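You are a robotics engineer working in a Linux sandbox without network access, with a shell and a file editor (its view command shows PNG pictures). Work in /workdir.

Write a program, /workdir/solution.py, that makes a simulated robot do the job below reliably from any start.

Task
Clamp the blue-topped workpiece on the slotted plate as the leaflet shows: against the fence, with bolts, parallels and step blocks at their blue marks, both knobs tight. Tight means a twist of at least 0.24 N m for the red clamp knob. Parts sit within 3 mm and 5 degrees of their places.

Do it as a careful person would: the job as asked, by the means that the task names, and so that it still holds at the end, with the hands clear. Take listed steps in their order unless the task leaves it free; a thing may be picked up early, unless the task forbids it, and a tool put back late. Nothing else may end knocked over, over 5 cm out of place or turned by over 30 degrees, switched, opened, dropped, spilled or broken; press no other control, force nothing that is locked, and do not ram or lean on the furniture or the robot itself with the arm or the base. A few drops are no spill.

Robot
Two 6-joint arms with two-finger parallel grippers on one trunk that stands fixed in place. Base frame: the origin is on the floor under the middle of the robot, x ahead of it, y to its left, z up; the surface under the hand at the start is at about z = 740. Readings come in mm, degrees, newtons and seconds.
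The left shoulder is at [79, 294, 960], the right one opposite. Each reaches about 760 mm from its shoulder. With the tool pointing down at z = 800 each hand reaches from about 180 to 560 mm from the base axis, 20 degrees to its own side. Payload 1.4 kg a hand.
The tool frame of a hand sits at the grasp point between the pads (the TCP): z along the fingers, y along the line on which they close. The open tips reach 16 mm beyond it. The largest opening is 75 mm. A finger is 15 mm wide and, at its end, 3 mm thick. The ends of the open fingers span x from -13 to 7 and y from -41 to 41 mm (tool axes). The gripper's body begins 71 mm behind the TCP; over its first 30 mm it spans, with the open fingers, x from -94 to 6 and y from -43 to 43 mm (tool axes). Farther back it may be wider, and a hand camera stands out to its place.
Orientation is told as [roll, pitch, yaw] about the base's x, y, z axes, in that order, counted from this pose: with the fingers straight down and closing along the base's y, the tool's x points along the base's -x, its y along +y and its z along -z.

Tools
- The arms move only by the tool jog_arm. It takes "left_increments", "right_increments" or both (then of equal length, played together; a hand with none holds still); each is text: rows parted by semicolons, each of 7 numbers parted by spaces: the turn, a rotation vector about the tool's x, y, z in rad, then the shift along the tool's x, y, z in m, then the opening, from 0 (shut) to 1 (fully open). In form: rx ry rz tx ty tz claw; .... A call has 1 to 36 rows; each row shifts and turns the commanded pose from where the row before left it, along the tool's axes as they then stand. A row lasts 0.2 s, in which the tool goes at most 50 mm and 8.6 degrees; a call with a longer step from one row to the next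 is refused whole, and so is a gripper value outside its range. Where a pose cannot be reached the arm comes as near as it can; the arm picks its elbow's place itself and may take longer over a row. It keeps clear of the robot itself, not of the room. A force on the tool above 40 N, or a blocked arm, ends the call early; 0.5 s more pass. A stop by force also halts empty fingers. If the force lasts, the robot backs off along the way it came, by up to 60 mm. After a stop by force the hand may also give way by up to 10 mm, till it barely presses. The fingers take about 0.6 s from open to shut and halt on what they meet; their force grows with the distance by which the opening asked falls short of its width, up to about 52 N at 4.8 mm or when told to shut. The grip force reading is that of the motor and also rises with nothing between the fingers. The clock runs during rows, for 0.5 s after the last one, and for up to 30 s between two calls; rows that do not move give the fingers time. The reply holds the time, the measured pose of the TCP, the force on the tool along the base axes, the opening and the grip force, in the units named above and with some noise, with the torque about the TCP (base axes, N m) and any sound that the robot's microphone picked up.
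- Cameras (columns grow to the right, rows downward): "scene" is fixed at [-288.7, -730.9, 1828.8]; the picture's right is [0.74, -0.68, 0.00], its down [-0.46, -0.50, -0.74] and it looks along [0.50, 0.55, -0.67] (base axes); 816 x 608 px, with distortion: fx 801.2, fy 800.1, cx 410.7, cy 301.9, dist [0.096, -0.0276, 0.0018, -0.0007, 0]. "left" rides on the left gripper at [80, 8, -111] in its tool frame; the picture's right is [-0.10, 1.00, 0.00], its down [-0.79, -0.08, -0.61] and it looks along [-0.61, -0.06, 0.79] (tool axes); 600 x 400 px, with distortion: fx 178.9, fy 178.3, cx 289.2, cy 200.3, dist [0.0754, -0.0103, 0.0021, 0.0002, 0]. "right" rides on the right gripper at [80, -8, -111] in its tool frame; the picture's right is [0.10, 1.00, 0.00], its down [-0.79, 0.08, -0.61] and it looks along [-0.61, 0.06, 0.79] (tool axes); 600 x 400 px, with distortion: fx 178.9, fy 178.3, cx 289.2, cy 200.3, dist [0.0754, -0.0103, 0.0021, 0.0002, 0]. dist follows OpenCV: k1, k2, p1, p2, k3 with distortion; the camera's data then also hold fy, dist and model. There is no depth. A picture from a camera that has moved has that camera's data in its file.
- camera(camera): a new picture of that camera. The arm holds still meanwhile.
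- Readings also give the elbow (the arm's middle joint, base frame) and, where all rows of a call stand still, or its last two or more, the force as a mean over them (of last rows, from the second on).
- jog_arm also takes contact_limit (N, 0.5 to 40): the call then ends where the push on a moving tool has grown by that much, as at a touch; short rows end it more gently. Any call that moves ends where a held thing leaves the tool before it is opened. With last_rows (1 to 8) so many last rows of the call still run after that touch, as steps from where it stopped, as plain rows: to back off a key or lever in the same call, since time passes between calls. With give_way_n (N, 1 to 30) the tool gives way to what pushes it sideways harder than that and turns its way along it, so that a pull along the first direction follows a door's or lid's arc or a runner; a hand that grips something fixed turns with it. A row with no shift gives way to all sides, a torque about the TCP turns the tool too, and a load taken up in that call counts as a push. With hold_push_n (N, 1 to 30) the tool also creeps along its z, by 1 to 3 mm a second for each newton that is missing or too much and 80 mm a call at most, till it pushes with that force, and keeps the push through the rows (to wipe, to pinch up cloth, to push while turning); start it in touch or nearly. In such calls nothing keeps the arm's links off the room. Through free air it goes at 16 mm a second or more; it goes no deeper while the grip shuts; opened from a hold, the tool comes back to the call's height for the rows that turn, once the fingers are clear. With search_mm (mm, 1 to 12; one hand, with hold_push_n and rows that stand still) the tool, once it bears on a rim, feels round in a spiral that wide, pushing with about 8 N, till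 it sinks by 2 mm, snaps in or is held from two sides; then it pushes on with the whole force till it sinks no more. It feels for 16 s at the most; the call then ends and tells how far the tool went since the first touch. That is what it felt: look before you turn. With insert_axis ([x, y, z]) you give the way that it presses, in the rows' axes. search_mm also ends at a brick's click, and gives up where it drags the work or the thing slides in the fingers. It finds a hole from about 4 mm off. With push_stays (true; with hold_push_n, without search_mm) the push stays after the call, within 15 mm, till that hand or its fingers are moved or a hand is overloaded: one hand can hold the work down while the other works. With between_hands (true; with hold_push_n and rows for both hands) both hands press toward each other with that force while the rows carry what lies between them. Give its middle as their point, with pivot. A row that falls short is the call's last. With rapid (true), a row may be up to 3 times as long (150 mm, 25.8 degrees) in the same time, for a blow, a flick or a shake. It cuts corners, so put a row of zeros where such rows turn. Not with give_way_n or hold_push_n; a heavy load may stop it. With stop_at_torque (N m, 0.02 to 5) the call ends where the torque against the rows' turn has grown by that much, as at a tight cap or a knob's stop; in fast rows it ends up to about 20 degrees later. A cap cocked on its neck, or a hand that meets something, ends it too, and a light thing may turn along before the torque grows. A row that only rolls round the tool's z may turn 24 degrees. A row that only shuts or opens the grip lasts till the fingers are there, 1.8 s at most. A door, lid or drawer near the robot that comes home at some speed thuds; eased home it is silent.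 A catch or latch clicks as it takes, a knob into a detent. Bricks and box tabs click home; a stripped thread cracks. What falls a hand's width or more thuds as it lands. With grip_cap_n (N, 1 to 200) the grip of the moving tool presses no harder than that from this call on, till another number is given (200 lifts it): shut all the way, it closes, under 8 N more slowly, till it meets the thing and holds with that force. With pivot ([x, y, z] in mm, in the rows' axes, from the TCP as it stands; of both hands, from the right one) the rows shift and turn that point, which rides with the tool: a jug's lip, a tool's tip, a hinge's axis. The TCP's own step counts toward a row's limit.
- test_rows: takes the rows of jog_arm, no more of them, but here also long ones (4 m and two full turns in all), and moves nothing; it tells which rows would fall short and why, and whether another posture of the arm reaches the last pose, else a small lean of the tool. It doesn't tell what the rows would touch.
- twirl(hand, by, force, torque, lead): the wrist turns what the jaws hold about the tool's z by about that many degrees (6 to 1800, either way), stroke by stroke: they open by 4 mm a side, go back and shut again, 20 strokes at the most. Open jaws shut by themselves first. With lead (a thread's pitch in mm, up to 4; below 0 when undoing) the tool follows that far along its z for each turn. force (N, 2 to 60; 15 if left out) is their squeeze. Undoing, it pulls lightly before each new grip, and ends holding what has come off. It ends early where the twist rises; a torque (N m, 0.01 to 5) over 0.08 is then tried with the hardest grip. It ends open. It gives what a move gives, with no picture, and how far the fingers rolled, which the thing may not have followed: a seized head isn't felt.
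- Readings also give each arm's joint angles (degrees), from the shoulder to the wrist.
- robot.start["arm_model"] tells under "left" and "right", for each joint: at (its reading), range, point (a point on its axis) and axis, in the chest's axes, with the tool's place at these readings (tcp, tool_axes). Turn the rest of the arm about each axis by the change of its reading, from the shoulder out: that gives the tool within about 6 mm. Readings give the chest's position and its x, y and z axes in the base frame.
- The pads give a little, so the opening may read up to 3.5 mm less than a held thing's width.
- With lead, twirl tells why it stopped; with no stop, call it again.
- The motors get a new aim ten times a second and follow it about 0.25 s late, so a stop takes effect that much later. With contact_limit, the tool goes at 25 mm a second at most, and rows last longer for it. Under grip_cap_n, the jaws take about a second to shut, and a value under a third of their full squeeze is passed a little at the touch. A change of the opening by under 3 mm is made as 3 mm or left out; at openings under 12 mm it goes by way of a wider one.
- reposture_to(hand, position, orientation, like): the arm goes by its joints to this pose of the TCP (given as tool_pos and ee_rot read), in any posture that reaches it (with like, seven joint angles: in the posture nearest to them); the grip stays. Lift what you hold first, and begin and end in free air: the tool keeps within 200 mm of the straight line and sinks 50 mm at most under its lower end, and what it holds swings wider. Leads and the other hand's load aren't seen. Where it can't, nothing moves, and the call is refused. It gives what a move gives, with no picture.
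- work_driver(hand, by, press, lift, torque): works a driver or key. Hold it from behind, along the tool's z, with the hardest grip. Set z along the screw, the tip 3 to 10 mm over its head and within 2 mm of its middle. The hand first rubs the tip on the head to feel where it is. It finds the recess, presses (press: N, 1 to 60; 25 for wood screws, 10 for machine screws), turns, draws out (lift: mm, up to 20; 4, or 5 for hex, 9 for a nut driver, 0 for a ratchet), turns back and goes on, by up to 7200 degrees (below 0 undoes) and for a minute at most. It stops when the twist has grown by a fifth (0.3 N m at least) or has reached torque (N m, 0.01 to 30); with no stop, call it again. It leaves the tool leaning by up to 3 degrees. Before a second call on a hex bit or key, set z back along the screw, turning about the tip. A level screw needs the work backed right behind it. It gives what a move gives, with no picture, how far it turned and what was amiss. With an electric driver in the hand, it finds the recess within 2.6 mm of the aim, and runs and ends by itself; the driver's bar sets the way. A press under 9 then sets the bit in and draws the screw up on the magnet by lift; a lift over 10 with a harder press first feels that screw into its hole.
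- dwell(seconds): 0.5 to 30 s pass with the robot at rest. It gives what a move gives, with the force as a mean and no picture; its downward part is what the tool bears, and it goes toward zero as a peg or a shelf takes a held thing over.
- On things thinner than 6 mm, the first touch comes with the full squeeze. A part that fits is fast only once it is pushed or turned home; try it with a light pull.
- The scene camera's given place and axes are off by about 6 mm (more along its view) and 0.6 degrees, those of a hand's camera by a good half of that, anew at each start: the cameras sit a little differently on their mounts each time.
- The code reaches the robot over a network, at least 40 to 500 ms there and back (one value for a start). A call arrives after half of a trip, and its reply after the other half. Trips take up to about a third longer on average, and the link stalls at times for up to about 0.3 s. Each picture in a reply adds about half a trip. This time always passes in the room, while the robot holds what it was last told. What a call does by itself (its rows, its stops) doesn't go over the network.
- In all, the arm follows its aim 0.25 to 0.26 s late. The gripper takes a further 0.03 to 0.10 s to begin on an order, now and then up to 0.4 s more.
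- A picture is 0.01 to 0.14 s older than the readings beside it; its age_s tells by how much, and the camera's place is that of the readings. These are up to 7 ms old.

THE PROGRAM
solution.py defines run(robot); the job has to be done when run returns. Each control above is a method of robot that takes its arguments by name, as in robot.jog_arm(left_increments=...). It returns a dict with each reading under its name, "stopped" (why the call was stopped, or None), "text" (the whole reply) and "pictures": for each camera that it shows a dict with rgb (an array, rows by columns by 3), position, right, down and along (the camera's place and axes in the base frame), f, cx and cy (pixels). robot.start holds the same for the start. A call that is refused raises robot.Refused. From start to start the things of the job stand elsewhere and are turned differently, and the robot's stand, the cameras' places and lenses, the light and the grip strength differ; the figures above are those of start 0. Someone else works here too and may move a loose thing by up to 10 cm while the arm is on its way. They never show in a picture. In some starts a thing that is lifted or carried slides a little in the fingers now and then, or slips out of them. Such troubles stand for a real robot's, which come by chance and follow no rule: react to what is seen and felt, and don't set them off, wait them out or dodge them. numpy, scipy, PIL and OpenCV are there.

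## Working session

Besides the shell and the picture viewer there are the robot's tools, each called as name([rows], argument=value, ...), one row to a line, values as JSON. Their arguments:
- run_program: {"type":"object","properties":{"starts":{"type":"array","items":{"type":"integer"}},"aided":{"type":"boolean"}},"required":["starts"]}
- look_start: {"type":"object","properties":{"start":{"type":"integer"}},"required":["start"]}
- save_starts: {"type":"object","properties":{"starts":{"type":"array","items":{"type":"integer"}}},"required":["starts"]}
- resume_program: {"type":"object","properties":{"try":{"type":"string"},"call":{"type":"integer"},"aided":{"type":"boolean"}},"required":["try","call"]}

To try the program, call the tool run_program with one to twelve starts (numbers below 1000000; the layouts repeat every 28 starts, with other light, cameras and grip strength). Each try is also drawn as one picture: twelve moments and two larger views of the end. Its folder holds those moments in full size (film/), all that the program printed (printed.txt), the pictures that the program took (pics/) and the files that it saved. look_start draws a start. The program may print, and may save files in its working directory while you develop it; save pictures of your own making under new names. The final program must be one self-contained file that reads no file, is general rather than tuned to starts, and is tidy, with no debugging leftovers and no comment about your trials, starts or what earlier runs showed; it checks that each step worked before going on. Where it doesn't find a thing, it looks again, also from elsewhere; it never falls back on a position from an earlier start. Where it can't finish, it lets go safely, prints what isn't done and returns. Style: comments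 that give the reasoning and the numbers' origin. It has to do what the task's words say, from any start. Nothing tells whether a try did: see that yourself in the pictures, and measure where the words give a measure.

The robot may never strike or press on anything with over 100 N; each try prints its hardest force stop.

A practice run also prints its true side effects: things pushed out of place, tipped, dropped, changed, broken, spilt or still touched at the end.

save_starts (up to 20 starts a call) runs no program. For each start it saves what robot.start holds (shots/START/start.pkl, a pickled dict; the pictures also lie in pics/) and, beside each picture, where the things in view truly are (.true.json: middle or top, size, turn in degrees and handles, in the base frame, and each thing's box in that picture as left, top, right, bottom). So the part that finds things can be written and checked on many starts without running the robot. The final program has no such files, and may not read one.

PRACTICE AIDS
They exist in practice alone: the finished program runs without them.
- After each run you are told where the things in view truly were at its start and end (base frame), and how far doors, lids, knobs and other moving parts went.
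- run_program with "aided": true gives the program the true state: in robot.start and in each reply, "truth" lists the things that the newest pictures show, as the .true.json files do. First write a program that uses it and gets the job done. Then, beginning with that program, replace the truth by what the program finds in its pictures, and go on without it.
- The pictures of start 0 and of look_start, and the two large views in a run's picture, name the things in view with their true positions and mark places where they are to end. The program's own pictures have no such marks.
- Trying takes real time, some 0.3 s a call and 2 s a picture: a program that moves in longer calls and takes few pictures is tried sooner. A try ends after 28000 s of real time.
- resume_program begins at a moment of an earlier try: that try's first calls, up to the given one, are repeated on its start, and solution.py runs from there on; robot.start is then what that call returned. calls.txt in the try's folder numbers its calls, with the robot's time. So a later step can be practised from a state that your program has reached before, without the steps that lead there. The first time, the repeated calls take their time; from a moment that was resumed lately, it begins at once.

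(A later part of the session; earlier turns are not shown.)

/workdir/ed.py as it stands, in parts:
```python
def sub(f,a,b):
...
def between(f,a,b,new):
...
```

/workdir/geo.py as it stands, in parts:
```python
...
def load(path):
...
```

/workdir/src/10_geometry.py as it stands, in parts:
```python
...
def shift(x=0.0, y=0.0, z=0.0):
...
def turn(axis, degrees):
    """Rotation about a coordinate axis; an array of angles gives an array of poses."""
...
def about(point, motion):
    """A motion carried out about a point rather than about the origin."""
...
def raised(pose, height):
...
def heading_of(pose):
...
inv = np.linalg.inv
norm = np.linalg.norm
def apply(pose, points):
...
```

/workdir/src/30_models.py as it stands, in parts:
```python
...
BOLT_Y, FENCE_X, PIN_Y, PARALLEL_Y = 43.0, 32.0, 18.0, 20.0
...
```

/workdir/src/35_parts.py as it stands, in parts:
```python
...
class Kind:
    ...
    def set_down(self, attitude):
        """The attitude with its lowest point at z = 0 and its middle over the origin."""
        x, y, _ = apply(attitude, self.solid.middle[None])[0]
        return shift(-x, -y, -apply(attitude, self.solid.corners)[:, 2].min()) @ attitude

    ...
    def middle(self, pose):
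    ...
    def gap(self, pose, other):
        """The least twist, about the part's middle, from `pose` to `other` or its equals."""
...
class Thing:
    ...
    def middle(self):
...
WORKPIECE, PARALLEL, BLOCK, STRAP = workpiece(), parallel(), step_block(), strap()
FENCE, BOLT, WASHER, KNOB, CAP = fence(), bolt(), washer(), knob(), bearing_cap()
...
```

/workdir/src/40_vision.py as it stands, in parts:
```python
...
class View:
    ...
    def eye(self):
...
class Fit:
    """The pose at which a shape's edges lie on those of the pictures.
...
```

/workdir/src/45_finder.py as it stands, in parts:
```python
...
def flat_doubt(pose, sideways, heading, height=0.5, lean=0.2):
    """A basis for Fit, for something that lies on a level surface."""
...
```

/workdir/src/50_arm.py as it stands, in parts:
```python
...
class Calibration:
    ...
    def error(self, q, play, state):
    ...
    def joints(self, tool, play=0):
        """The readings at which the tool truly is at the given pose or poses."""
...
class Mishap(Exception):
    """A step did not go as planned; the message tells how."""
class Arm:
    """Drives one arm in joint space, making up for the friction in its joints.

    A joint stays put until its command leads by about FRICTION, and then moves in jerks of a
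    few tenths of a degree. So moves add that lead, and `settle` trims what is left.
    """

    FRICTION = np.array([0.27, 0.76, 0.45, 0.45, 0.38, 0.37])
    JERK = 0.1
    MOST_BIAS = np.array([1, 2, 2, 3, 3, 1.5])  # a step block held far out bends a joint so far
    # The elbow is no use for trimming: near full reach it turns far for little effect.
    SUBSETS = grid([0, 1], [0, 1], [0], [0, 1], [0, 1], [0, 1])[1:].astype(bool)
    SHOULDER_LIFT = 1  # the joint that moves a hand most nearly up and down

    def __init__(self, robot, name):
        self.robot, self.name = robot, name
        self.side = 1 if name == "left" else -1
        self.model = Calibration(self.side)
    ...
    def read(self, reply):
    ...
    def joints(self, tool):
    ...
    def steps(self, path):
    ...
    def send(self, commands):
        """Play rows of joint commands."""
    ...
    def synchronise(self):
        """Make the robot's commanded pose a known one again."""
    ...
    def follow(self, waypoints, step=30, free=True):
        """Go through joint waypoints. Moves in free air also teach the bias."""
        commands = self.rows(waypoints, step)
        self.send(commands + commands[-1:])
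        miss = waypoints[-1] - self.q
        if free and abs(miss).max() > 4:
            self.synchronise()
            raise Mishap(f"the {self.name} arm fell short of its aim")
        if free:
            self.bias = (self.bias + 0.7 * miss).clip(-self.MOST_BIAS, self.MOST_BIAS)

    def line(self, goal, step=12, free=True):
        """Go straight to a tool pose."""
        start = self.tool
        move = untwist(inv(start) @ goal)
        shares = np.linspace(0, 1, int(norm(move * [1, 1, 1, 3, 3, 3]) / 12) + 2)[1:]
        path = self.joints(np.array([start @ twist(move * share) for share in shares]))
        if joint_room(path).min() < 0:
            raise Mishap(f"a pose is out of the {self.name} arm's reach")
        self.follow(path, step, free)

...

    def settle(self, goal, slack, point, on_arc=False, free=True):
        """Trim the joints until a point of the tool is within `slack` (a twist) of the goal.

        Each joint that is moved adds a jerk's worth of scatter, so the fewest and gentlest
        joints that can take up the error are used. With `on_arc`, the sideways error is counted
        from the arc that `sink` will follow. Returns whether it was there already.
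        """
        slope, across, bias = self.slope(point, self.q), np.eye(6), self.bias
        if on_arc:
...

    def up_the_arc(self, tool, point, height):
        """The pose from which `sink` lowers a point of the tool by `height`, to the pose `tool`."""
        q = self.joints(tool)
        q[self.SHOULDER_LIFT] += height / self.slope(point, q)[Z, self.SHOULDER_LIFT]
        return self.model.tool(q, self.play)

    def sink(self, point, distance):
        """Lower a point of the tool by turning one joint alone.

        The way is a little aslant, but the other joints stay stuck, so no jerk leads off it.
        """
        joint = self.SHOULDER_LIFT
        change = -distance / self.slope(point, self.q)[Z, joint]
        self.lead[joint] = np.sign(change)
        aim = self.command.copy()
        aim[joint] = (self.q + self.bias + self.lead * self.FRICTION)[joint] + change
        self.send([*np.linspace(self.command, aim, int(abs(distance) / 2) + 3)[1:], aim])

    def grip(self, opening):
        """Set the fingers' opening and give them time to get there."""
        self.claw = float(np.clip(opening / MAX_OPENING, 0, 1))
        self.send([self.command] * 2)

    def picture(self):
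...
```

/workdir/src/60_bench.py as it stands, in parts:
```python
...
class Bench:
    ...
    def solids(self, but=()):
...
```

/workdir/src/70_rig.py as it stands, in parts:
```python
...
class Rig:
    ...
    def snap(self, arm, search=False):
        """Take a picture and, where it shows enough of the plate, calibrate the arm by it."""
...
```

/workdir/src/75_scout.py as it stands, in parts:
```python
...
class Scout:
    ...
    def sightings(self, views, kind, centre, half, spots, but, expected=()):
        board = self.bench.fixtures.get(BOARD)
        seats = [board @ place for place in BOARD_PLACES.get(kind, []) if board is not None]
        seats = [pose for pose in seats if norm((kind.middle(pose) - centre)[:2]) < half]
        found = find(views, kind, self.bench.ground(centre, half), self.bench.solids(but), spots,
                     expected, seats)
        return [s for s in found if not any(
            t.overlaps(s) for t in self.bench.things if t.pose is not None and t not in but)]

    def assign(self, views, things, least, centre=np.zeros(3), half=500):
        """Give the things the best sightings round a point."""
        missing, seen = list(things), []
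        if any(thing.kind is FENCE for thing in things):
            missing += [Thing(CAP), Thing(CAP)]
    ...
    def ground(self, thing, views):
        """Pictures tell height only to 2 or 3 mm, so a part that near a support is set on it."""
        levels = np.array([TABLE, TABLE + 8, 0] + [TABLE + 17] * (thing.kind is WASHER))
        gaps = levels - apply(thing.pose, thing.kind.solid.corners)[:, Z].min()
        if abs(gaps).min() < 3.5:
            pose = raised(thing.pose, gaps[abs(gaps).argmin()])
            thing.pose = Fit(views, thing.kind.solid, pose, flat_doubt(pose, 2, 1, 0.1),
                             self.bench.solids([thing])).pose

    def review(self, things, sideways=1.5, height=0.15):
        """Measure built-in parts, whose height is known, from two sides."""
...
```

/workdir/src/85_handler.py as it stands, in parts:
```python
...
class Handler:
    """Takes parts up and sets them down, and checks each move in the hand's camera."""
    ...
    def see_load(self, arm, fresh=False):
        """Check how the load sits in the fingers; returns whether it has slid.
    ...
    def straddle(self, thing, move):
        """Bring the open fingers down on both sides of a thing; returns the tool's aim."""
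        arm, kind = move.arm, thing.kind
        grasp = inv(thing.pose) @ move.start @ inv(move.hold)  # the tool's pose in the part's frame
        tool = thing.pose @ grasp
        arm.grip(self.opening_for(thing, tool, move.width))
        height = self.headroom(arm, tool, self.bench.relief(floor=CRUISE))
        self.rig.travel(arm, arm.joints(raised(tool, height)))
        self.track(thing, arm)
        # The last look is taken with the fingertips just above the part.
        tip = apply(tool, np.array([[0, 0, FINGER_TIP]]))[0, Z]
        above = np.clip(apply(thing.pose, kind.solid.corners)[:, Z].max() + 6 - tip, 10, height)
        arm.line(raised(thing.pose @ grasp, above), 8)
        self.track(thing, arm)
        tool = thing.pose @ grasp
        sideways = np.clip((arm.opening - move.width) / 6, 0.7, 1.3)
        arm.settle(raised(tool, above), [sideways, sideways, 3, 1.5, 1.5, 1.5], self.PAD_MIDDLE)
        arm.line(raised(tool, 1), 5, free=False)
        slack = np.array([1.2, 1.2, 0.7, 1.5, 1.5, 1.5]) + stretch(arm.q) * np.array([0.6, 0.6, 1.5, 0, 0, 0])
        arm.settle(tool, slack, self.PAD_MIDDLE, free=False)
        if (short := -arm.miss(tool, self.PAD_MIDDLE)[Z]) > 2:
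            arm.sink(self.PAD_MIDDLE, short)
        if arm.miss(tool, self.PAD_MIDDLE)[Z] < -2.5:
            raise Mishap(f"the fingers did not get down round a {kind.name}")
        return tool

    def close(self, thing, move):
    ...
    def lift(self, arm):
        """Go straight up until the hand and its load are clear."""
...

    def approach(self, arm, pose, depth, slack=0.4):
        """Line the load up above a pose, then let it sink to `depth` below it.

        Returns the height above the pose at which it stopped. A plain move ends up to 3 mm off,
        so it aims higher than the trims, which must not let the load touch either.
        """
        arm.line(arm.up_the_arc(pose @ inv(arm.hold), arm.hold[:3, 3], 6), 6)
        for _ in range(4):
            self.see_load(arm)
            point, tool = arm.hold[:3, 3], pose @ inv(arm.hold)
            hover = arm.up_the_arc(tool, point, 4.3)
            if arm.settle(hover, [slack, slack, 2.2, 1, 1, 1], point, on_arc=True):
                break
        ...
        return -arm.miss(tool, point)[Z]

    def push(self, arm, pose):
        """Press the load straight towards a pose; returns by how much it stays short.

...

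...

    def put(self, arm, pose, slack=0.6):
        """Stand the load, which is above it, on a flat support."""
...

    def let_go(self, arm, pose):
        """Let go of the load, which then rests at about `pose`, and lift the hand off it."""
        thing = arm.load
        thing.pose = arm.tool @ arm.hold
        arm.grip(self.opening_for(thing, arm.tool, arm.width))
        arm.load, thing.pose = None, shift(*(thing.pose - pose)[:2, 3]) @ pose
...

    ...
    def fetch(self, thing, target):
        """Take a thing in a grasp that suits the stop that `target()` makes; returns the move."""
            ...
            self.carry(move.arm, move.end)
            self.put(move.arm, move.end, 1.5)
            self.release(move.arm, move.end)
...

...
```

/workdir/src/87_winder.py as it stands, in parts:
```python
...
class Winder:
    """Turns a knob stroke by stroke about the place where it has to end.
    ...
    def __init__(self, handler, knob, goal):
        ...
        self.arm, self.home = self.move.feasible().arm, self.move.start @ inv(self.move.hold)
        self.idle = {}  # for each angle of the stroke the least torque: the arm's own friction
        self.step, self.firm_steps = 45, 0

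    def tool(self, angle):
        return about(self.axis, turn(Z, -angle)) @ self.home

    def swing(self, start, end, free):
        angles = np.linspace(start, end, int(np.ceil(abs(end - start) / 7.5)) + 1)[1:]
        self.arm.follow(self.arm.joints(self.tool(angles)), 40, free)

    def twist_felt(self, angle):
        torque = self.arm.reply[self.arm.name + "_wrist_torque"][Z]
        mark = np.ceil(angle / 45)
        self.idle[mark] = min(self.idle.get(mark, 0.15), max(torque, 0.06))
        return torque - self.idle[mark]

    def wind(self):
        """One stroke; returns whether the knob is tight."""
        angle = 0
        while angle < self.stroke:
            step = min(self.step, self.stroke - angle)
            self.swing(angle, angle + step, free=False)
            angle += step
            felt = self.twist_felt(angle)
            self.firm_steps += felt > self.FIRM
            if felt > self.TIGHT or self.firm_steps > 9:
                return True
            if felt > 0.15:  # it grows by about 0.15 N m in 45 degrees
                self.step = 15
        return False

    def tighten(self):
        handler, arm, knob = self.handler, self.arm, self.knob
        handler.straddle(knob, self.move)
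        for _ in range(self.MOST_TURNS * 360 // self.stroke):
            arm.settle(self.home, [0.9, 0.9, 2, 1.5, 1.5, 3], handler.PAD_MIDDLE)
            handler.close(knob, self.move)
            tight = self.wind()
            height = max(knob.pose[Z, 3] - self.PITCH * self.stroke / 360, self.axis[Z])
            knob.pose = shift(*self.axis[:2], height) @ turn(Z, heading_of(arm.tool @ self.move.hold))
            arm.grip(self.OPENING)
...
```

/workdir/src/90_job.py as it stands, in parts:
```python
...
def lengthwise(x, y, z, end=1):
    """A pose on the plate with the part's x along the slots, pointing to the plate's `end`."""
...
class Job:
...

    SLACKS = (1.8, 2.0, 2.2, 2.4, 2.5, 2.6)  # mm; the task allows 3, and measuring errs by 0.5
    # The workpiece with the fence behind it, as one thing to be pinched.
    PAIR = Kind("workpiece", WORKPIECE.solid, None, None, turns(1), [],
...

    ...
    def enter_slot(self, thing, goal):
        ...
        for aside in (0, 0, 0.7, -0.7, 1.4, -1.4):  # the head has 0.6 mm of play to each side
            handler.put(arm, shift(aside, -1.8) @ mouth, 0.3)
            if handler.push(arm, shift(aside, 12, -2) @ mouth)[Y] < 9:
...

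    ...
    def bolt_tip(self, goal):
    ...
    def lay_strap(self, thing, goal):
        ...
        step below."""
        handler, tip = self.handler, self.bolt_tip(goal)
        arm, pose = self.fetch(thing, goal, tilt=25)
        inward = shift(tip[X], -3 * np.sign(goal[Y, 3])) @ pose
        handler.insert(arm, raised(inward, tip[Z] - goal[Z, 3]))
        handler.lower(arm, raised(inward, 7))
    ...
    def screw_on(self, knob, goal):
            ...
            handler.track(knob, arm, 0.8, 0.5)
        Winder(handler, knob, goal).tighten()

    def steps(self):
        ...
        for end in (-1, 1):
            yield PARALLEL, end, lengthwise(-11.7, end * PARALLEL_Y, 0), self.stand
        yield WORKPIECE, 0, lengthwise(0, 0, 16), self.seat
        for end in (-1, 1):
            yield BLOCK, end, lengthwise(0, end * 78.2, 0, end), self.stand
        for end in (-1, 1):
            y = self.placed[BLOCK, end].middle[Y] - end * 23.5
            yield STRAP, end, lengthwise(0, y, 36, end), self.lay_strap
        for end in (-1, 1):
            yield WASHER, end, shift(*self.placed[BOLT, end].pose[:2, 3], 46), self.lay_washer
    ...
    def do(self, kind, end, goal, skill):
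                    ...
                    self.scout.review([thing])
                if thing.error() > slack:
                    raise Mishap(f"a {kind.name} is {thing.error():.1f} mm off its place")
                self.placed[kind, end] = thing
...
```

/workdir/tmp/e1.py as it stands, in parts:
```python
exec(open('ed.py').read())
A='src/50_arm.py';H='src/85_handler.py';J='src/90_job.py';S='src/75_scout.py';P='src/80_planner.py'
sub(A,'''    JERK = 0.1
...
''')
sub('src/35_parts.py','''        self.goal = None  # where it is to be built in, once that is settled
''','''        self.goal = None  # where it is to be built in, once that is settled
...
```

```bash
cd /workdir && cat > tmp/e2.py <<'E'
exec(open('ed.py').read())
A='src/50_arm.py';H='src/85_handler.py';J='src/90_job.py';S='src/75_scout.py';W='src/87_winder.py'
between(A,'        miss = waypoints[-1] - self.q','    def line(','''        if free:
            if norm(self.steps([self.q, waypoints[-1]]) * [1, 1, 1, 5, 5, 5]) > 40:
                self.synchronise()
                raise Mishap(f"the {self.name} arm fell short of its aim")
            self.bias = (self.bias + 0.7 * (waypoints[-1] - self.q)).clip(-self.MOST_BIAS, self.MOST_BIAS)

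''')
between(A,'    def settle(','    def up_the_arc(','''    def settle(self, goal, slack, point, on_arc=False):
        """Trim the joints until a point of the tool is within `slack` (a twist) of the goal.

        Each joint that is moved adds a jerk's worth of scatter, so the fewest and gentlest
        joints that can take up the error are used, and the slack grows from trim to trim. With
        `on_arc`, the sideways error is counted from the arc that `sink` will follow. Returns
        whether the tool was there already.
        """
        slope, across = self.slope(point, self.q), np.eye(6)
        if on_arc:
            across[:, Z] = -slope[:, self.SHOULDER_LIFT] / slope[Z, self.SHOULDER_LIFT]
        across /= np.array(slack)[:, None]
        slope = across @ slope
        for trims in range(10):
            miss = across @ self.miss(goal, point)
            options = []
            for used in self.SUBSETS:
                change = np.zeros(6)
                few = slope[:, used]
                change[used] = np.linalg.solve(few.T @ few + np.eye(used.sum()), few.T @ miss)
                scatter = (few ** 2).sum() * self.JERK ** 2
                options.append((((miss - slope @ change) ** 2).sum() + scatter, change))
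            left, change = min(options, key=lambda option: option[0])
            if abs(miss).max() < 1 + 0.07 * trims or left > 0.85 * miss @ miss:
                return trims == 0
            change = change.clip(-2, 2).round(3)
            lead = np.where(change == 0, self.lead, np.sign(change))
            aim = self.command + 0.85 * change + (lead - self.lead) * self.FRICTION_AT_REST
            self.lead = lead
            self.send([aim, aim])
            if (abs(aim - self.q - self.bias) > self.FRICTION + 1.5).any():
                self.relax()  # something holds the hand back; trims would only wind the arm up
                break
        return False

    def relax(self):
        """Stop pressing, so that the hand does not spring when it comes free."""
        self.lead = np.zeros(6)
        self.send([self.q + self.bias])

''')
sub(A,'''    JERK = 0.1
''','''    FRICTION_AT_REST = 0.6 * FRICTION  # a trim from rest needs less lead than a long move
    JERK = 0.1
''')
between(A,'    def sink(','    def grip(','''    def sink(self, point, distance):
        """Lower a point of the tool by turning one joint alone.

        The way is a little aslant, but the other joints, eased of their lead, stay stuck, so no
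        jerk leads off it. If it ends short, 3 mm more tell a touch from a stuck joint.
        """
        joint = self.SHOULDER_LIFT
        per_mm = -1 / self.slope(point, self.q)[Z, joint]
        goal = self.q[joint] + per_mm * distance
        aim = self.command - self.lead * self.FRICTION_AT_REST
        aim[joint] = goal + (self.bias + self.FRICTION)[joint]
        self.lead = np.eye(6)[joint]
        self.send([*np.linspace(self.command, aim, int(abs(distance) / 2) + 3)[1:], aim])
        if goal - self.q[joint] > 1.5 * per_mm:
            self.send([aim + mm * per_mm * self.lead for mm in (1.5, 3, 3)])

''')
sub(H,'arm.settle(tool, slack, self.PAD_MIDDLE, free=False)','arm.settle(tool, slack, self.PAD_MIDDLE)')
between(H,'    def approach(','    def push(','''    def approach(self, arm, pose, depth, slack=0.4, lean=1.0):
        """Line the load up above a pose, then let it sink to `depth` below it.

        Returns the height above the pose at which it stopped. A plain move ends up to 3 mm off,
        so it aims higher than the trims, which must not let the load touch either.
        """
        arm.line(arm.up_the_arc(pose @ inv(arm.hold), arm.hold[:3, 3], 6), 6)
        for leeway in (1, 1.4, 1.8):
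            self.see_load(arm)
            point, tool = arm.hold[:3, 3], pose @ inv(arm.hold)
            hover, sideways = arm.up_the_arc(tool, point, 4.3), leeway * slack
            if arm.settle(hover, [sideways, sideways, 2.2, lean, lean, leeway], point, on_arc=True):
                break
        arm.sink(point, depth - arm.miss(tool, point)[Z])
        return -arm.miss(tool, point)[Z]

''')
between(H,'    def put(','    def let_go(','''    def touch_down(self, arm, pose, slack):
        """Stand the load, which is above it, on a flat support; returns how far off it lands."""
        solid = arm.load.kind.solid
        if self.approach(arm, pose, 2, slack, 1.8) > 4.5:  # all it might meet is 9 mm high or more
            raise Mishap(f"a {arm.load.kind.name} met something before it was down")
        # Now that its height is known, one picture tells its place, and so the hold, much better.
        view, guess = self.rig.snap(arm), arm.tool @ arm.hold
        guess = raised(guess, solid.lowest(pose) - solid.lowest(guess))
        fit = Fit([view], solid, guess, flat_doubt(guess, 1.5, 1, 0.15, 0.4), self.bench.solids())
        if fit.support > self.HELD:
            arm.hold = inv(arm.tool) @ fit.pose
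        return norm((arm.tool @ arm.hold - pose)[:2, 3])

    def put(self, arm, pose):
        """Stand the load at a pose, lifting it again as long as it lands too far off."""
        for allowed in (0.9, 1.1, 1.3, 1.5):
            if self.touch_down(arm, pose, 0.5) < allowed:
                return

''')
sub(H,'''        thing = arm.load
        thing.pose = arm.tool @ arm.hold
''','''        arm.relax()
        thing = arm.load
        thing.pose = arm.tool @ arm.hold
''')
sub(H,'self.put(move.arm, move.end, 1.5)','self.touch_down(move.arm, move.end, 1.5)')
sub(J,'handler.put(arm, shift(aside, -1.8) @ mouth, 0.3)','handler.touch_down(arm, shift(aside, -1.8) @ mouth, 0.35)')
sub(J,'''    SLACKS = (1.8, 2.0, 2.2, 2.4, 2.5, 2.6)  # mm; the task allows 3, and measuring errs by 0.5
''','''    # For each attempt at a step, in mm; the task allows 3, and measuring errs by up to 0.5.
    SLACKS = (1.8, 1.8, 2.0, 2.0, 2.2, 2.2, 2.4, 2.4, 2.6, 2.6)
''')
sub(J,'lengthwise(-11.7, end * PARALLEL_Y, 0)','lengthwise(-12.2, end * PARALLEL_Y, 0)')
sub(J,'lengthwise(0, end * 78.2, 0, end)','lengthwise(0, end * 78, 0, end)')
sub(J,'''            y = self.placed[BLOCK, end].middle[Y] - end * 23.5
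            yield STRAP, end, lengthwise(0, y, 36, end), self.lay_strap
''','''            yield STRAP, end, lengthwise(0, end * 55, 36, end), self.lay_strap
''')
sub(J,'''        handler, tip = self.handler, self.bolt_tip(goal)
        arm, pose = self.fetch(thing, goal, tilt=25)
        inward = shift(tip[X], -3 * np.sign(goal[Y, 3])) @ pose
''','''        handler, tip, end = self.handler, self.bolt_tip(goal), np.sign(goal[Y, 3])
        # Its heel keeps 2 mm off the top step, which begins 13.5 mm beyond the block's middle.
        excess = end * (goal[Y, 3] - self.placed[BLOCK, end].middle[Y]) + 35 + 2 - 13.5
        arm, pose = self.fetch(thing, shift(y=-end * max(excess, 0)) @ goal, tilt=25)
        inward = shift(tip[X], -3 * end) @ pose
''')
sub(J,'''                if thing.error() > slack:
''','''                if thing.error() > slack + 1.5 * (kind is WASHER):  # it will follow its bolt
''')
sub(J,'''        Winder(handler, knob, goal).tighten()
''','''        # If it has been tightened off its mark, two turns back set the bolt free again.
        Winder(handler, knob, goal).tighten(back=720 * (knob.pose[Z, 3] < goal[Z, 3] + 1))
''')
sub(S,'''                     expected, seats)
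''','''                     expected, seats)
        if kind is PARALLEL:
            # The plate's lands and rim look just like it, and on them it hardly shows.
            for s in found:
                if (abs(s.middle[:2]) < [75, 147]).all():
                    s.score += 0.3 if any(norm(kind.gap(s.pose, pose)) < 8 for pose in expected) else -9
            found.sort(key=lambda s: -s.score)
''')
sub(S,'levels - apply(thing.pose, thing.kind.solid.corners)[:, Z].min()','levels - thing.kind.solid.lowest(thing.pose)')
sub('src/35_parts.py','-apply(attitude, self.solid.corners)[:, 2].min())','-self.solid.lowest(attitude))')
between(W,'        self.idle = {}',None,'''        self.idle = {}  # for each angle of the stroke the least torque: the arm's own friction
        # Friction leads the hand astray by up to 4 mm, and the loose bolt with it, but much the
        # same way in each stroke. So each stroke corrects the next.
        self.marks = np.arange(0, self.stroke + 1, 22.5)
        self.corrections = np.zeros((3, len(self.marks)))
        self.step, self.firm_steps = 22.5, 0

    def tool(self, angle):
        return about(self.axis, turn(Z, -angle)) @ self.home

    def swing(self, start, end, free=False, corrected=False):
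        angles = np.linspace(start, end, int(np.ceil(abs(end - start) / 7.5)) + 1)[1:]
        tools = self.tool(angles)
        tools[:, :3, 3] += corrected * np.array([np.interp(angles, self.marks, row)
                                                 for row in self.corrections]).T
        self.arm.follow(self.arm.joints(tools), 40, free)

    def twist_felt(self, angle):
        torque = self.arm.reply[self.arm.name + "_wrist_torque"][Z]
        mark = np.ceil(angle / 45)
        self.idle[mark] = min(self.idle.get(mark, 0.15), max(torque, 0.06))
        return torque - self.idle[mark]

    def wind(self):
        """One stroke; returns whether the knob is tight."""
        angle = 0
        while angle < self.stroke:
            step = min(self.step, self.stroke - angle)
            self.swing(angle, angle + step, corrected=True)
            angle += step
            felt = self.twist_felt(angle)
            self.firm_steps += felt > self.FIRM
            if felt > self.TIGHT or self.firm_steps > 9:
                return True
            if felt > 0.2:  # it grows by about 0.15 N m in 45 degrees
                self.step = 15
            miss = self.arm.miss(self.tool(angle), Handler.PAD_MIDDLE)[:3]
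            self.corrections[:, self.marks == angle] += 0.5 * miss[:, None]
            self.corrections = self.corrections.clip(-4, 4)
        return False

    def let_go(self, turned):
        knob, arm = self.knob, self.arm
        height = max(knob.pose[Z, 3] - self.PITCH * turned / 360, self.axis[Z])
        knob.pose = shift(*self.axis[:2], height) @ turn(Z, heading_of(arm.tool @ self.move.hold))
        arm.relax()
        arm.grip(self.OPENING)

    def tighten(self, back):
        """Wind the knob tight, after undoing it by `back` degrees."""
        handler, arm, knob = self.handler, self.arm, self.knob
        handler.straddle(knob, self.move)
        for _ in range(back // self.stroke):
            self.swing(0, self.stroke, free=True)
            handler.close(knob, self.move)
            self.swing(self.stroke, 0)
            self.let_go(-self.stroke)
        for _ in range(self.MOST_TURNS * 360 // self.stroke):
            arm.settle(self.home, [0.9, 0.7, 2, 1.5, 1.5, 3], handler.PAD_MIDDLE)
            handler.close(knob, self.move)
            tight = self.wind()
            self.let_go(self.stroke)
            if tight:
                break
            self.swing(self.stroke, 0, free=True)
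            handler.rig.snap(arm)
        else:
            raise Mishap("a knob does not get tight")
        handler.lift(arm)
        handler.scout.review([knob], height=1.5)
''')
E
python - < tmp/e2.py; sed -n 1,75p src/20_solids.py | grep -n "def \|class "; grep -n "def distance" -A4 src/20_solids.py
```

```text
5:def box(x0, x1, y0, y1, z0, z1):
9:def circle(radius, z, x=0.0, y=0.0, sides=20):
15:def rod(radius, z0, z1, x=0.0, y=0.0, sides=20):
19:def along(a, b, spacing):
25:class Marks:
32:    def __init__(self, spacing=3.0):
36:    def add(self, corners, tint=(0, 0, 0), stroke=False, closed=False):
45:    def edges(self, eye):
49:class Solid:
52:    def __init__(self, *pieces, marks=None):
64:    def exposed_creases(self, hulls):
85:    def distance(self, points):
86-        """Roughly how far points lie outside (negative: inside)."""
87-        return self.plane_distances(points).max(1).min(0)
88-
89-    def hides(self, points, eye):
```

```bash
cd /workdir && cat src/20_solids.py && cat exp/log.py && wc -l src/*
```

```text
# ---------------------------------------------------------------- shapes

def box(x0, x1, y0, y1, z0, z1):
    return grid([x0, x1], [y0, y1], [z0, z1])


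def circle(radius, z, x=0.0, y=0.0, sides=20):
    """Corners of a level polygon, counter-clockwise."""
    a = np.arange(sides) * 2 * np.pi / sides
    return np.c_[x + radius * np.cos(a), y + radius * np.sin(a), np.full(sides, z)]


def rod(radius, z0, z1, x=0.0, y=0.0, sides=20):
    return np.vstack([circle(radius, z, x, y, sides) for z in (z0, z1)])


def along(a, b, spacing):
    """Evenly spread points between a and b, without the ends."""
    count = max(1, round(norm(b - a) / spacing))
    return a + (b - a) * (np.arange(count)[:, None] + 0.5) / count


class Marks:
    """Points along lines that show in a picture, with each line's direction.

    `tint` is the colour by which the left side of a line outshines its right side (zero: any
    difference will do); where `stroke` is set, it is that of a drawn line over its ground.
    """

    def __init__(self, spacing=3.0):
        self.spacing = spacing
        self.rows = np.zeros((0, 10))

    def add(self, corners, tint=(0, 0, 0), stroke=False, closed=False):
        corners = np.array(corners, float)
        corners = np.pad(corners, ((0, 0), (0, 3 - corners.shape[1])))
        ends = np.roll(corners, -1, 0) if closed else corners[1:]
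        for a, b in zip(corners, ends):
            rows = [[*point, *unit(b - a), *tint, stroke] for point in along(a, b, self.spacing)]
            self.rows = np.vstack([self.rows, rows])
        return self

    def edges(self, eye):
        return self.rows, np.ones(len(self.rows), bool)


class Solid:
    """A union of convex pieces, each given by its corners."""

    def __init__(self, *pieces, marks=None):
        self.pieces = pieces
        self.corners = np.vstack(pieces)
        self.middle = (self.corners.min(0) + self.corners.max(0)) / 2
        self.radius = norm(self.corners - self.middle, axis=1).max()
        self.marks = (marks or Marks()).rows
        hulls = [ConvexHull(piece) for piece in pieces]
        faces = [np.unique(hull.equations.round(5), axis=0) for hull in hulls]
        most = max(len(f) for f in faces)
        self.planes = np.array([np.resize(f, (most, 4)) for f in faces])
        self.creases = self.exposed_creases(hulls)

    def exposed_creases(self, hulls):
        """Rows of point, direction and both face normals, for creases on the union's outside."""
        rows = []
        for hull in hulls:
            for i, neighbours in enumerate(hull.neighbors):
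                for j in neighbours[neighbours > i]:
                    n1, n2 = hull.equations[[i, j], :3]
                    if n1 @ n2 < 0.999:
                        a, b = hull.points[np.intersect1d(*hull.simplices[[i, j]])]
                        rows += [[*p, *unit(b - a), *n1, *n2] for p in along(a, b, 2.0)]
        rows = np.array(rows)
        points, n1, n2 = rows[:, :3], rows[:, 6:9], rows[:, 9:]
        exposed = [self.distance(points + 0.3 * unit(a - b) + 0.1 * a) > 0.02
                   for a, b in ((n1, n2), (n2, n1))]
        return rows[exposed[0] & exposed[1]]

    def plane_distances(self, points):
        """Indexed by piece, plane and point."""
        planes = self.planes.astype(np.float32)
        return planes[..., :3] @ points.T.astype(np.float32) + planes[..., 3:]

    def distance(self, points):
        """Roughly how far points lie outside (negative: inside)."""
        return self.plane_distances(points).max(1).min(0)

    def hides(self, points, eye):
        """Which points have this solid between themselves and the eye."""
        near, far = self.plane_distances(points), self.plane_distances(eye[None])
        with np.errstate(divide="ignore", invalid="ignore"):
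            cross = near / (near - far)
        enter = np.where(near > 0, np.where(far < near, cross, 2), 0).max(1)
        leave = np.where((near <= 0) & (far > 0), cross, 1).min(1)
        return (enter < leave).any(0)

    def edges(self, eye):
        """The edge points that face the eye (rows as in Marks), and which of them are sure to
        show: the outline and the marks."""
        points, n1, n2 = self.creases[:, :3], self.creases[:, 6:9], self.creases[:, 9:]
        front1, front2 = (((eye - points) * n).sum(1) > 0 for n in (n1, n2))
        outline = front1 != front2
        keep = outline | (front1 & ((n1 * n2).sum(1) < 0.75))
        rows = np.vstack([np.pad(self.creases[keep, :6], ((0, 0), (0, 4))), self.marks])
        outline = np.r_[outline[keep], np.ones(len(self.marks), bool)]
        lifted = np.vstack([points[keep] + 0.15 * unit(n1 + n2)[keep],
                            self.marks[:, :3] + 0.3 * unit(eye - self.marks[:, :3])])
        seen = ~self.hides(lifted, eye)
        return rows[seen], outline[seen]

    def skin(self, spacing):
        """Points on all faces, about `spacing` apart."""
        points = []
        for piece in self.pieces:
            for a, b, c in piece[ConvexHull(piece).simplices]:
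                count = int(max(norm(b - a), norm(c - a), norm(c - b)) / spacing) + 2
                w = grid(*[np.linspace(0, 1, count)] * 2)
                w = w[w.sum(1) < 1.001]
                points.append(a + w @ [b - a, c - a])
        points = np.vstack(points)
        points = points[np.argsort(-norm(points - self.middle, axis=1))]
        return points[np.unique((points / spacing).round(), axis=0, return_index=True)[1]]
import pickle, builtins, time as _time, traceback, functools
_f=open('dbg.txt','w')
np.set_printoptions(precision=2,suppress=True,linewidth=220)
def dbg(*a): builtins.print(*a,file=_f,flush=True)
SNAPS=[];_n=[0];TRUTH={};CALLS=[0];NOW=[0.]
class Spy:
    """counts calls, keeps truth"""
    def __init__(s,r): s._r=r;s.start=r.start;s.Refused=r.Refused;s._note(r.start)
    def _note(s,rep):
        NOW[0]=rep.get('time_s',NOW[0])
        if rep.get('truth'): TRUTH['last']=rep['truth']
        for t in rep.get('truth') or []: TRUTH[t['name'],tuple(t['centre'])]=t
    def __getattr__(s,n):
        if n.startswith('_'): raise AttributeError(n)
        f=getattr(s._r,n)
        def g(**kw):
            CALLS[0]+=1;rep=f(**kw);s._note(rep);return rep
        return g
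_pic=Arm.picture
def _picture(self):
    _n[0]+=1;return _pic(self)
Arm.picture=_picture
_snap=Rig.snap
def _snapw(self,arm,**kw):
    v=_snap(self,arm,**kw);v.n=_n[0]
    SNAPS.append(dict(n=_n[0],call=CALLS[0],name=arm.name,pose=v.pose,tool=arm.tool,opening=arm.opening,base=arm.model.base(),q=arm.q,play=arm.play,locked=v.locked,hold=arm.hold,brown=arm.brown.copy(),load=arm.load and arm.load.kind.name,things=[(t.kind.name,t.pose) for t in self.bench.things],fixtures={n:self.bench.fixtures.get(s) for n,s in(('board',BOARD),('leaflet',LEAFLET))},truth=TRUTH.get('last')))
    dbg('    snap',_n[0],arm.name[0],'t=%.0f'%NOW[0],'plate n=%d s=%.2f'%(v.plate.count,v.plate.support),untwist(v.plate.pose).round(1) if v.locked else 'UNLOCKED')
    return v
Rig.snap=_snapw
def dump(**kw): pickle.dump(dict(snaps=SNAPS,truth=[v for k,v in TRUTH.items() if k!='last'],**kw),open('log.pkl','wb'))
_send=Arm.send
def _sendw(self,commands,**kw):
    try: _send(self,commands,**kw)
    except Mishap as e: dbg('  !! MISHAP',e,self.q);raise
    extra=[l for l in self.reply['text'].split('\n') if not l.startswith(('left_','right_','time_s','chest','left joints allow','right joints allow')) and l.strip()]
    if extra or abs(self.q-commands[-1]).max()>4: dbg('  !! send',self.name,(self.q-commands[-1]),self.q,extra,self.reply[self.name+'_force'],'t=%.0f'%NOW[0])
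Arm.send=_sendw
def P6(p): return 'None' if p is None else '(%.1f %.1f %.1f yaw %.1f tilt %.1f)'%(*p[:3,3],np.degrees(np.arctan2(p[1,0],p[0,0])),np.degrees(np.arccos(np.clip(p[2,2],-1,1))))
def vs_truth(rig,thing,pose=None):
    pose=thing.pose if pose is None else pose
    if pose is None or 'last' not in TRUTH: return ''
    T=[t for t in true_things(TRUTH['last'],plate_origin(rig.arms[0].model.base())) if t.kind is thing.kind]
    if not T: return 'truth?'
    m=thing.kind.middle(pose);t=min(T,key=lambda t:norm(t.middle-m))
    return 'err %s yaw %.0f%s'%((m-t.middle).round(1),thing.kind.gap(t.pose,pose)[5],' T%d'%t.tilt if t.tilt else '')
_sightings=Scout.sightings
def _sightingsw(self,views,kind,*a,**k):
    S=_sightings(self,views,kind,*a,**k);dbg('   sightings',kind.name,[v.n for v in views][-3:],' | '.join('%.2f+%.2f %s'%(s.contrast,s.fit.support,s.middle.round()) for s in S[:4]));return S
Scout.sightings=_sightingsw
_inspect=Scout.inspect
def _inspectw(self,t,*a):
    _inspect(self,t,*a);dbg('  inspect',t.kind.name,P6(t.pose),vs_truth(self.rig,t),'cpu %.0f'%_time.process_time())
Scout.inspect=_inspectw
LOGQ=[]
def _wrap(cls,name,after,before=None):
    f=getattr(cls,name)
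    def g(self,*a,**k):
        if before: before(self,*a,**k)
        r=f(self,*a,**k);after(self,r,*a,**k);return r
    setattr(cls,name,g)
_wrap(Arm,'send',lambda s,r,*a,**k:LOGQ.append((NOW[0],s.side,*s.command,*s.q,*s.reply[s.name+'_force'],*s.reply[s.name+'_wrist_torque'],s.opening,s.reply[s.name+'_gripper_force'])))
_c0=[0]
def _b(s,*a,**k): _c0[0]=CALLS[0]
_wrap(Arm,'settle',lambda s,r,goal,slack,point,*a,**k:dbg('     settle',CALLS[0]-_c0[0],s.miss(goal,point),a),_b)
_wrap(Arm,'grip',lambda s,r,o:dbg('     grip %.1f -> %.1f'%(o,s.opening)))
def _tb(s,t,*a,**k): s._p=t.pose
_wrap(Handler,'track',lambda s,r,t,*a:dbg('   track',t.kind.name,P6(t.pose),'moved',t.kind.gap(s._p,t.pose).round(1),vs_truth(s.rig,t)),_tb)
_S=Sighting.__init__
def _Sw(self,views,*a,**k):
    _S(self,views,*a,**k)
    if len(views)==1 and sys._getframe(1).f_code.co_name=='track': dbg('     sight c=%.2f s=%.2f n=%d'%(self.contrast,self.fit.support,self.fit.count))
import sys
Sighting.__init__=_Sw
_wrap(Handler,'fit_load',lambda s,f,arm,v,sp:(lambda g:dbg('     load s=%.2f n=%d'%(f.support,f.count),untwist(inv(arm.tool)@f.pose@inv(arm.hold)).round(1),'d2=%.0f'%(g@f.information@g)))(untwist(inv(arm.tool@arm.hold)@f.pose)))
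_wrap(Handler,'see_load',lambda s,r,arm,**k:dbg('   see_load','SLID' if r else '',P6(arm.tool@arm.hold),vs_truth(s.rig,arm.load,arm.tool@arm.hold)))
_wrap(Handler,'approach',lambda s,r,arm,pose,*a,**k:dbg('  approach ->%.1f'%r,P6(arm.tool@arm.hold),'F',arm.reply[arm.name+'_force']))
def _pk(s,t,m):
    tl=m.start@inv(m.hold);dbg(' pick',t.kind.name,m.arm.name,'cost %.1f w %.0f'%(m.cost,m.width),'tilt %.0f'%np.degrees(np.arccos(-tl[2,2])),'q',m.arm.joints(tl).round(),'hold',untwist(m.hold).round(),'to',P6(m.end))
_wrap(Handler,'straddle',lambda *a:None,_pk)
_wrap(Handler,'push',lambda s,r,arm,*a,**k:dbg('  push short',r.round(1),P6(arm.tool@arm.hold)))
_wrap(Scout,'review',lambda s,r,T,*a,**k:[dbg('  review',t.kind.name,P6(t.pose),vs_truth(s.rig,t)) for t in T])
_wrap(Job,'do',lambda s,r,kind,end,*a:dbg('DONE',kind.name,end,P6(s.placed[kind,end].pose),'call',CALLS[0],'t=%.0f cpu %.0f'%(NOW[0],_time.process_time())),lambda s,kind,end,*a:dbg('STEP',kind.name,end))
_wrap(Winder,'swing',lambda s,r,a,b,free:free or dbg('   wind %d'%b,'miss',s.arm.miss(s.tool(b),Handler.PAD_MIDDLE).round(1),'F',s.arm.reply[s.arm.name+'_force'],'T',s.arm.reply[s.arm.name+'_wrist_torque'],'w',s.arm.opening))
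def print(*a):
    dbg('PRINT',*a,'t=%.0f'%NOW[0])
    if not a[0].startswith('Mishap'): builtins.print(*a)
CHECK={};RESUME=None
FIX=dict(plate=PLATE,board=BOARD,leaflet=LEAFLET,beam=BEAM,tall=TALL_ZONE,lz=LEAFLET_ZONE);FIXN={v:k for k,v in FIX.items()}
def save_state(job,name):
    b=job.bench
    CHECK[name]=dict(call=CALLS[0],n=_n[0],arms=[dict({k:v for k,v in vars(a).items() if k in('q','play','command','lead','bias','claw','brown','width')},state=a.model.state,cov=a.model.covariance) for a in job.rig.arms],
      things=[t.pose for t in b.things],placed={(k.name,e):b.things.index(t) for (k,e),t in job.placed.items()},litter=np.packbits(b.litter),fixtures={FIXN[s]:p for s,p in b.fixtures.items() if s in FIXN},zones={FIXN[s]:p for s,p in b.zones.items() if s in FIXN})
    CHECK[name]=pickle.loads(pickle.dumps(CHECK[name]));pickle.dump(CHECK,open('check.pkl','wb'))
def load_state(job,S):
    b=job.bench;K={k.name:k for k in Bench.PARTS}
    for a,s in zip(job.rig.arms,S['arms']):
        a.model.state=s.pop('state');a.model.covariance=s.pop('cov');vars(a).update(s)
    for t,p in zip(b.things,S['things']): t.pose=p
    job.placed.update({(K[k],e):b.things[i] for (k,e),i in S['placed'].items()})
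    b.litter=np.unpackbits(S['litter'])[:b.litter.size].reshape(b.litter.shape)>0
    b.fixtures={FIX[k]:p for k,p in S['fixtures'].items()};b.zones={FIX[k]:p for k,p in S['zones'].items()};b.begun=True;CALLS[0]=S['call']
_do=Job.do
def _dow(self,kind,end,*a):
    if (kind,end) in self.placed: self.placed[kind,end].goal=a[0];return
    save_state(self,'%s%d'%(kind.name,end));_do(self,kind,end,*a);save_state(self,'last')
Job.do=_dow
def run(robot):
    job=Job(Spy(robot))
    if RESUME: load_state(job,pickle.loads(RESUME));job.scout.survey=lambda:None
    try: job.run()
    except Exception: dbg(traceback.format_exc());builtins.print(traceback.format_exc()[-100:])
    finally: dump(q=np.array(LOGQ))
   123 src/10_geometry.py
   123 src/20_solids.py
    90 src/30_models.py
   253 src/35_parts.py
   167 src/40_vision.py
   235 src/45_finder.py
   310 src/50_arm.py
   121 src/60_bench.py
   184 src/70_rig.py
   137 src/75_scout.py
   173 src/80_planner.py
   272 src/85_handler.py
   101 src/87_winder.py
   221 src/90_job.py
  2510 total
```

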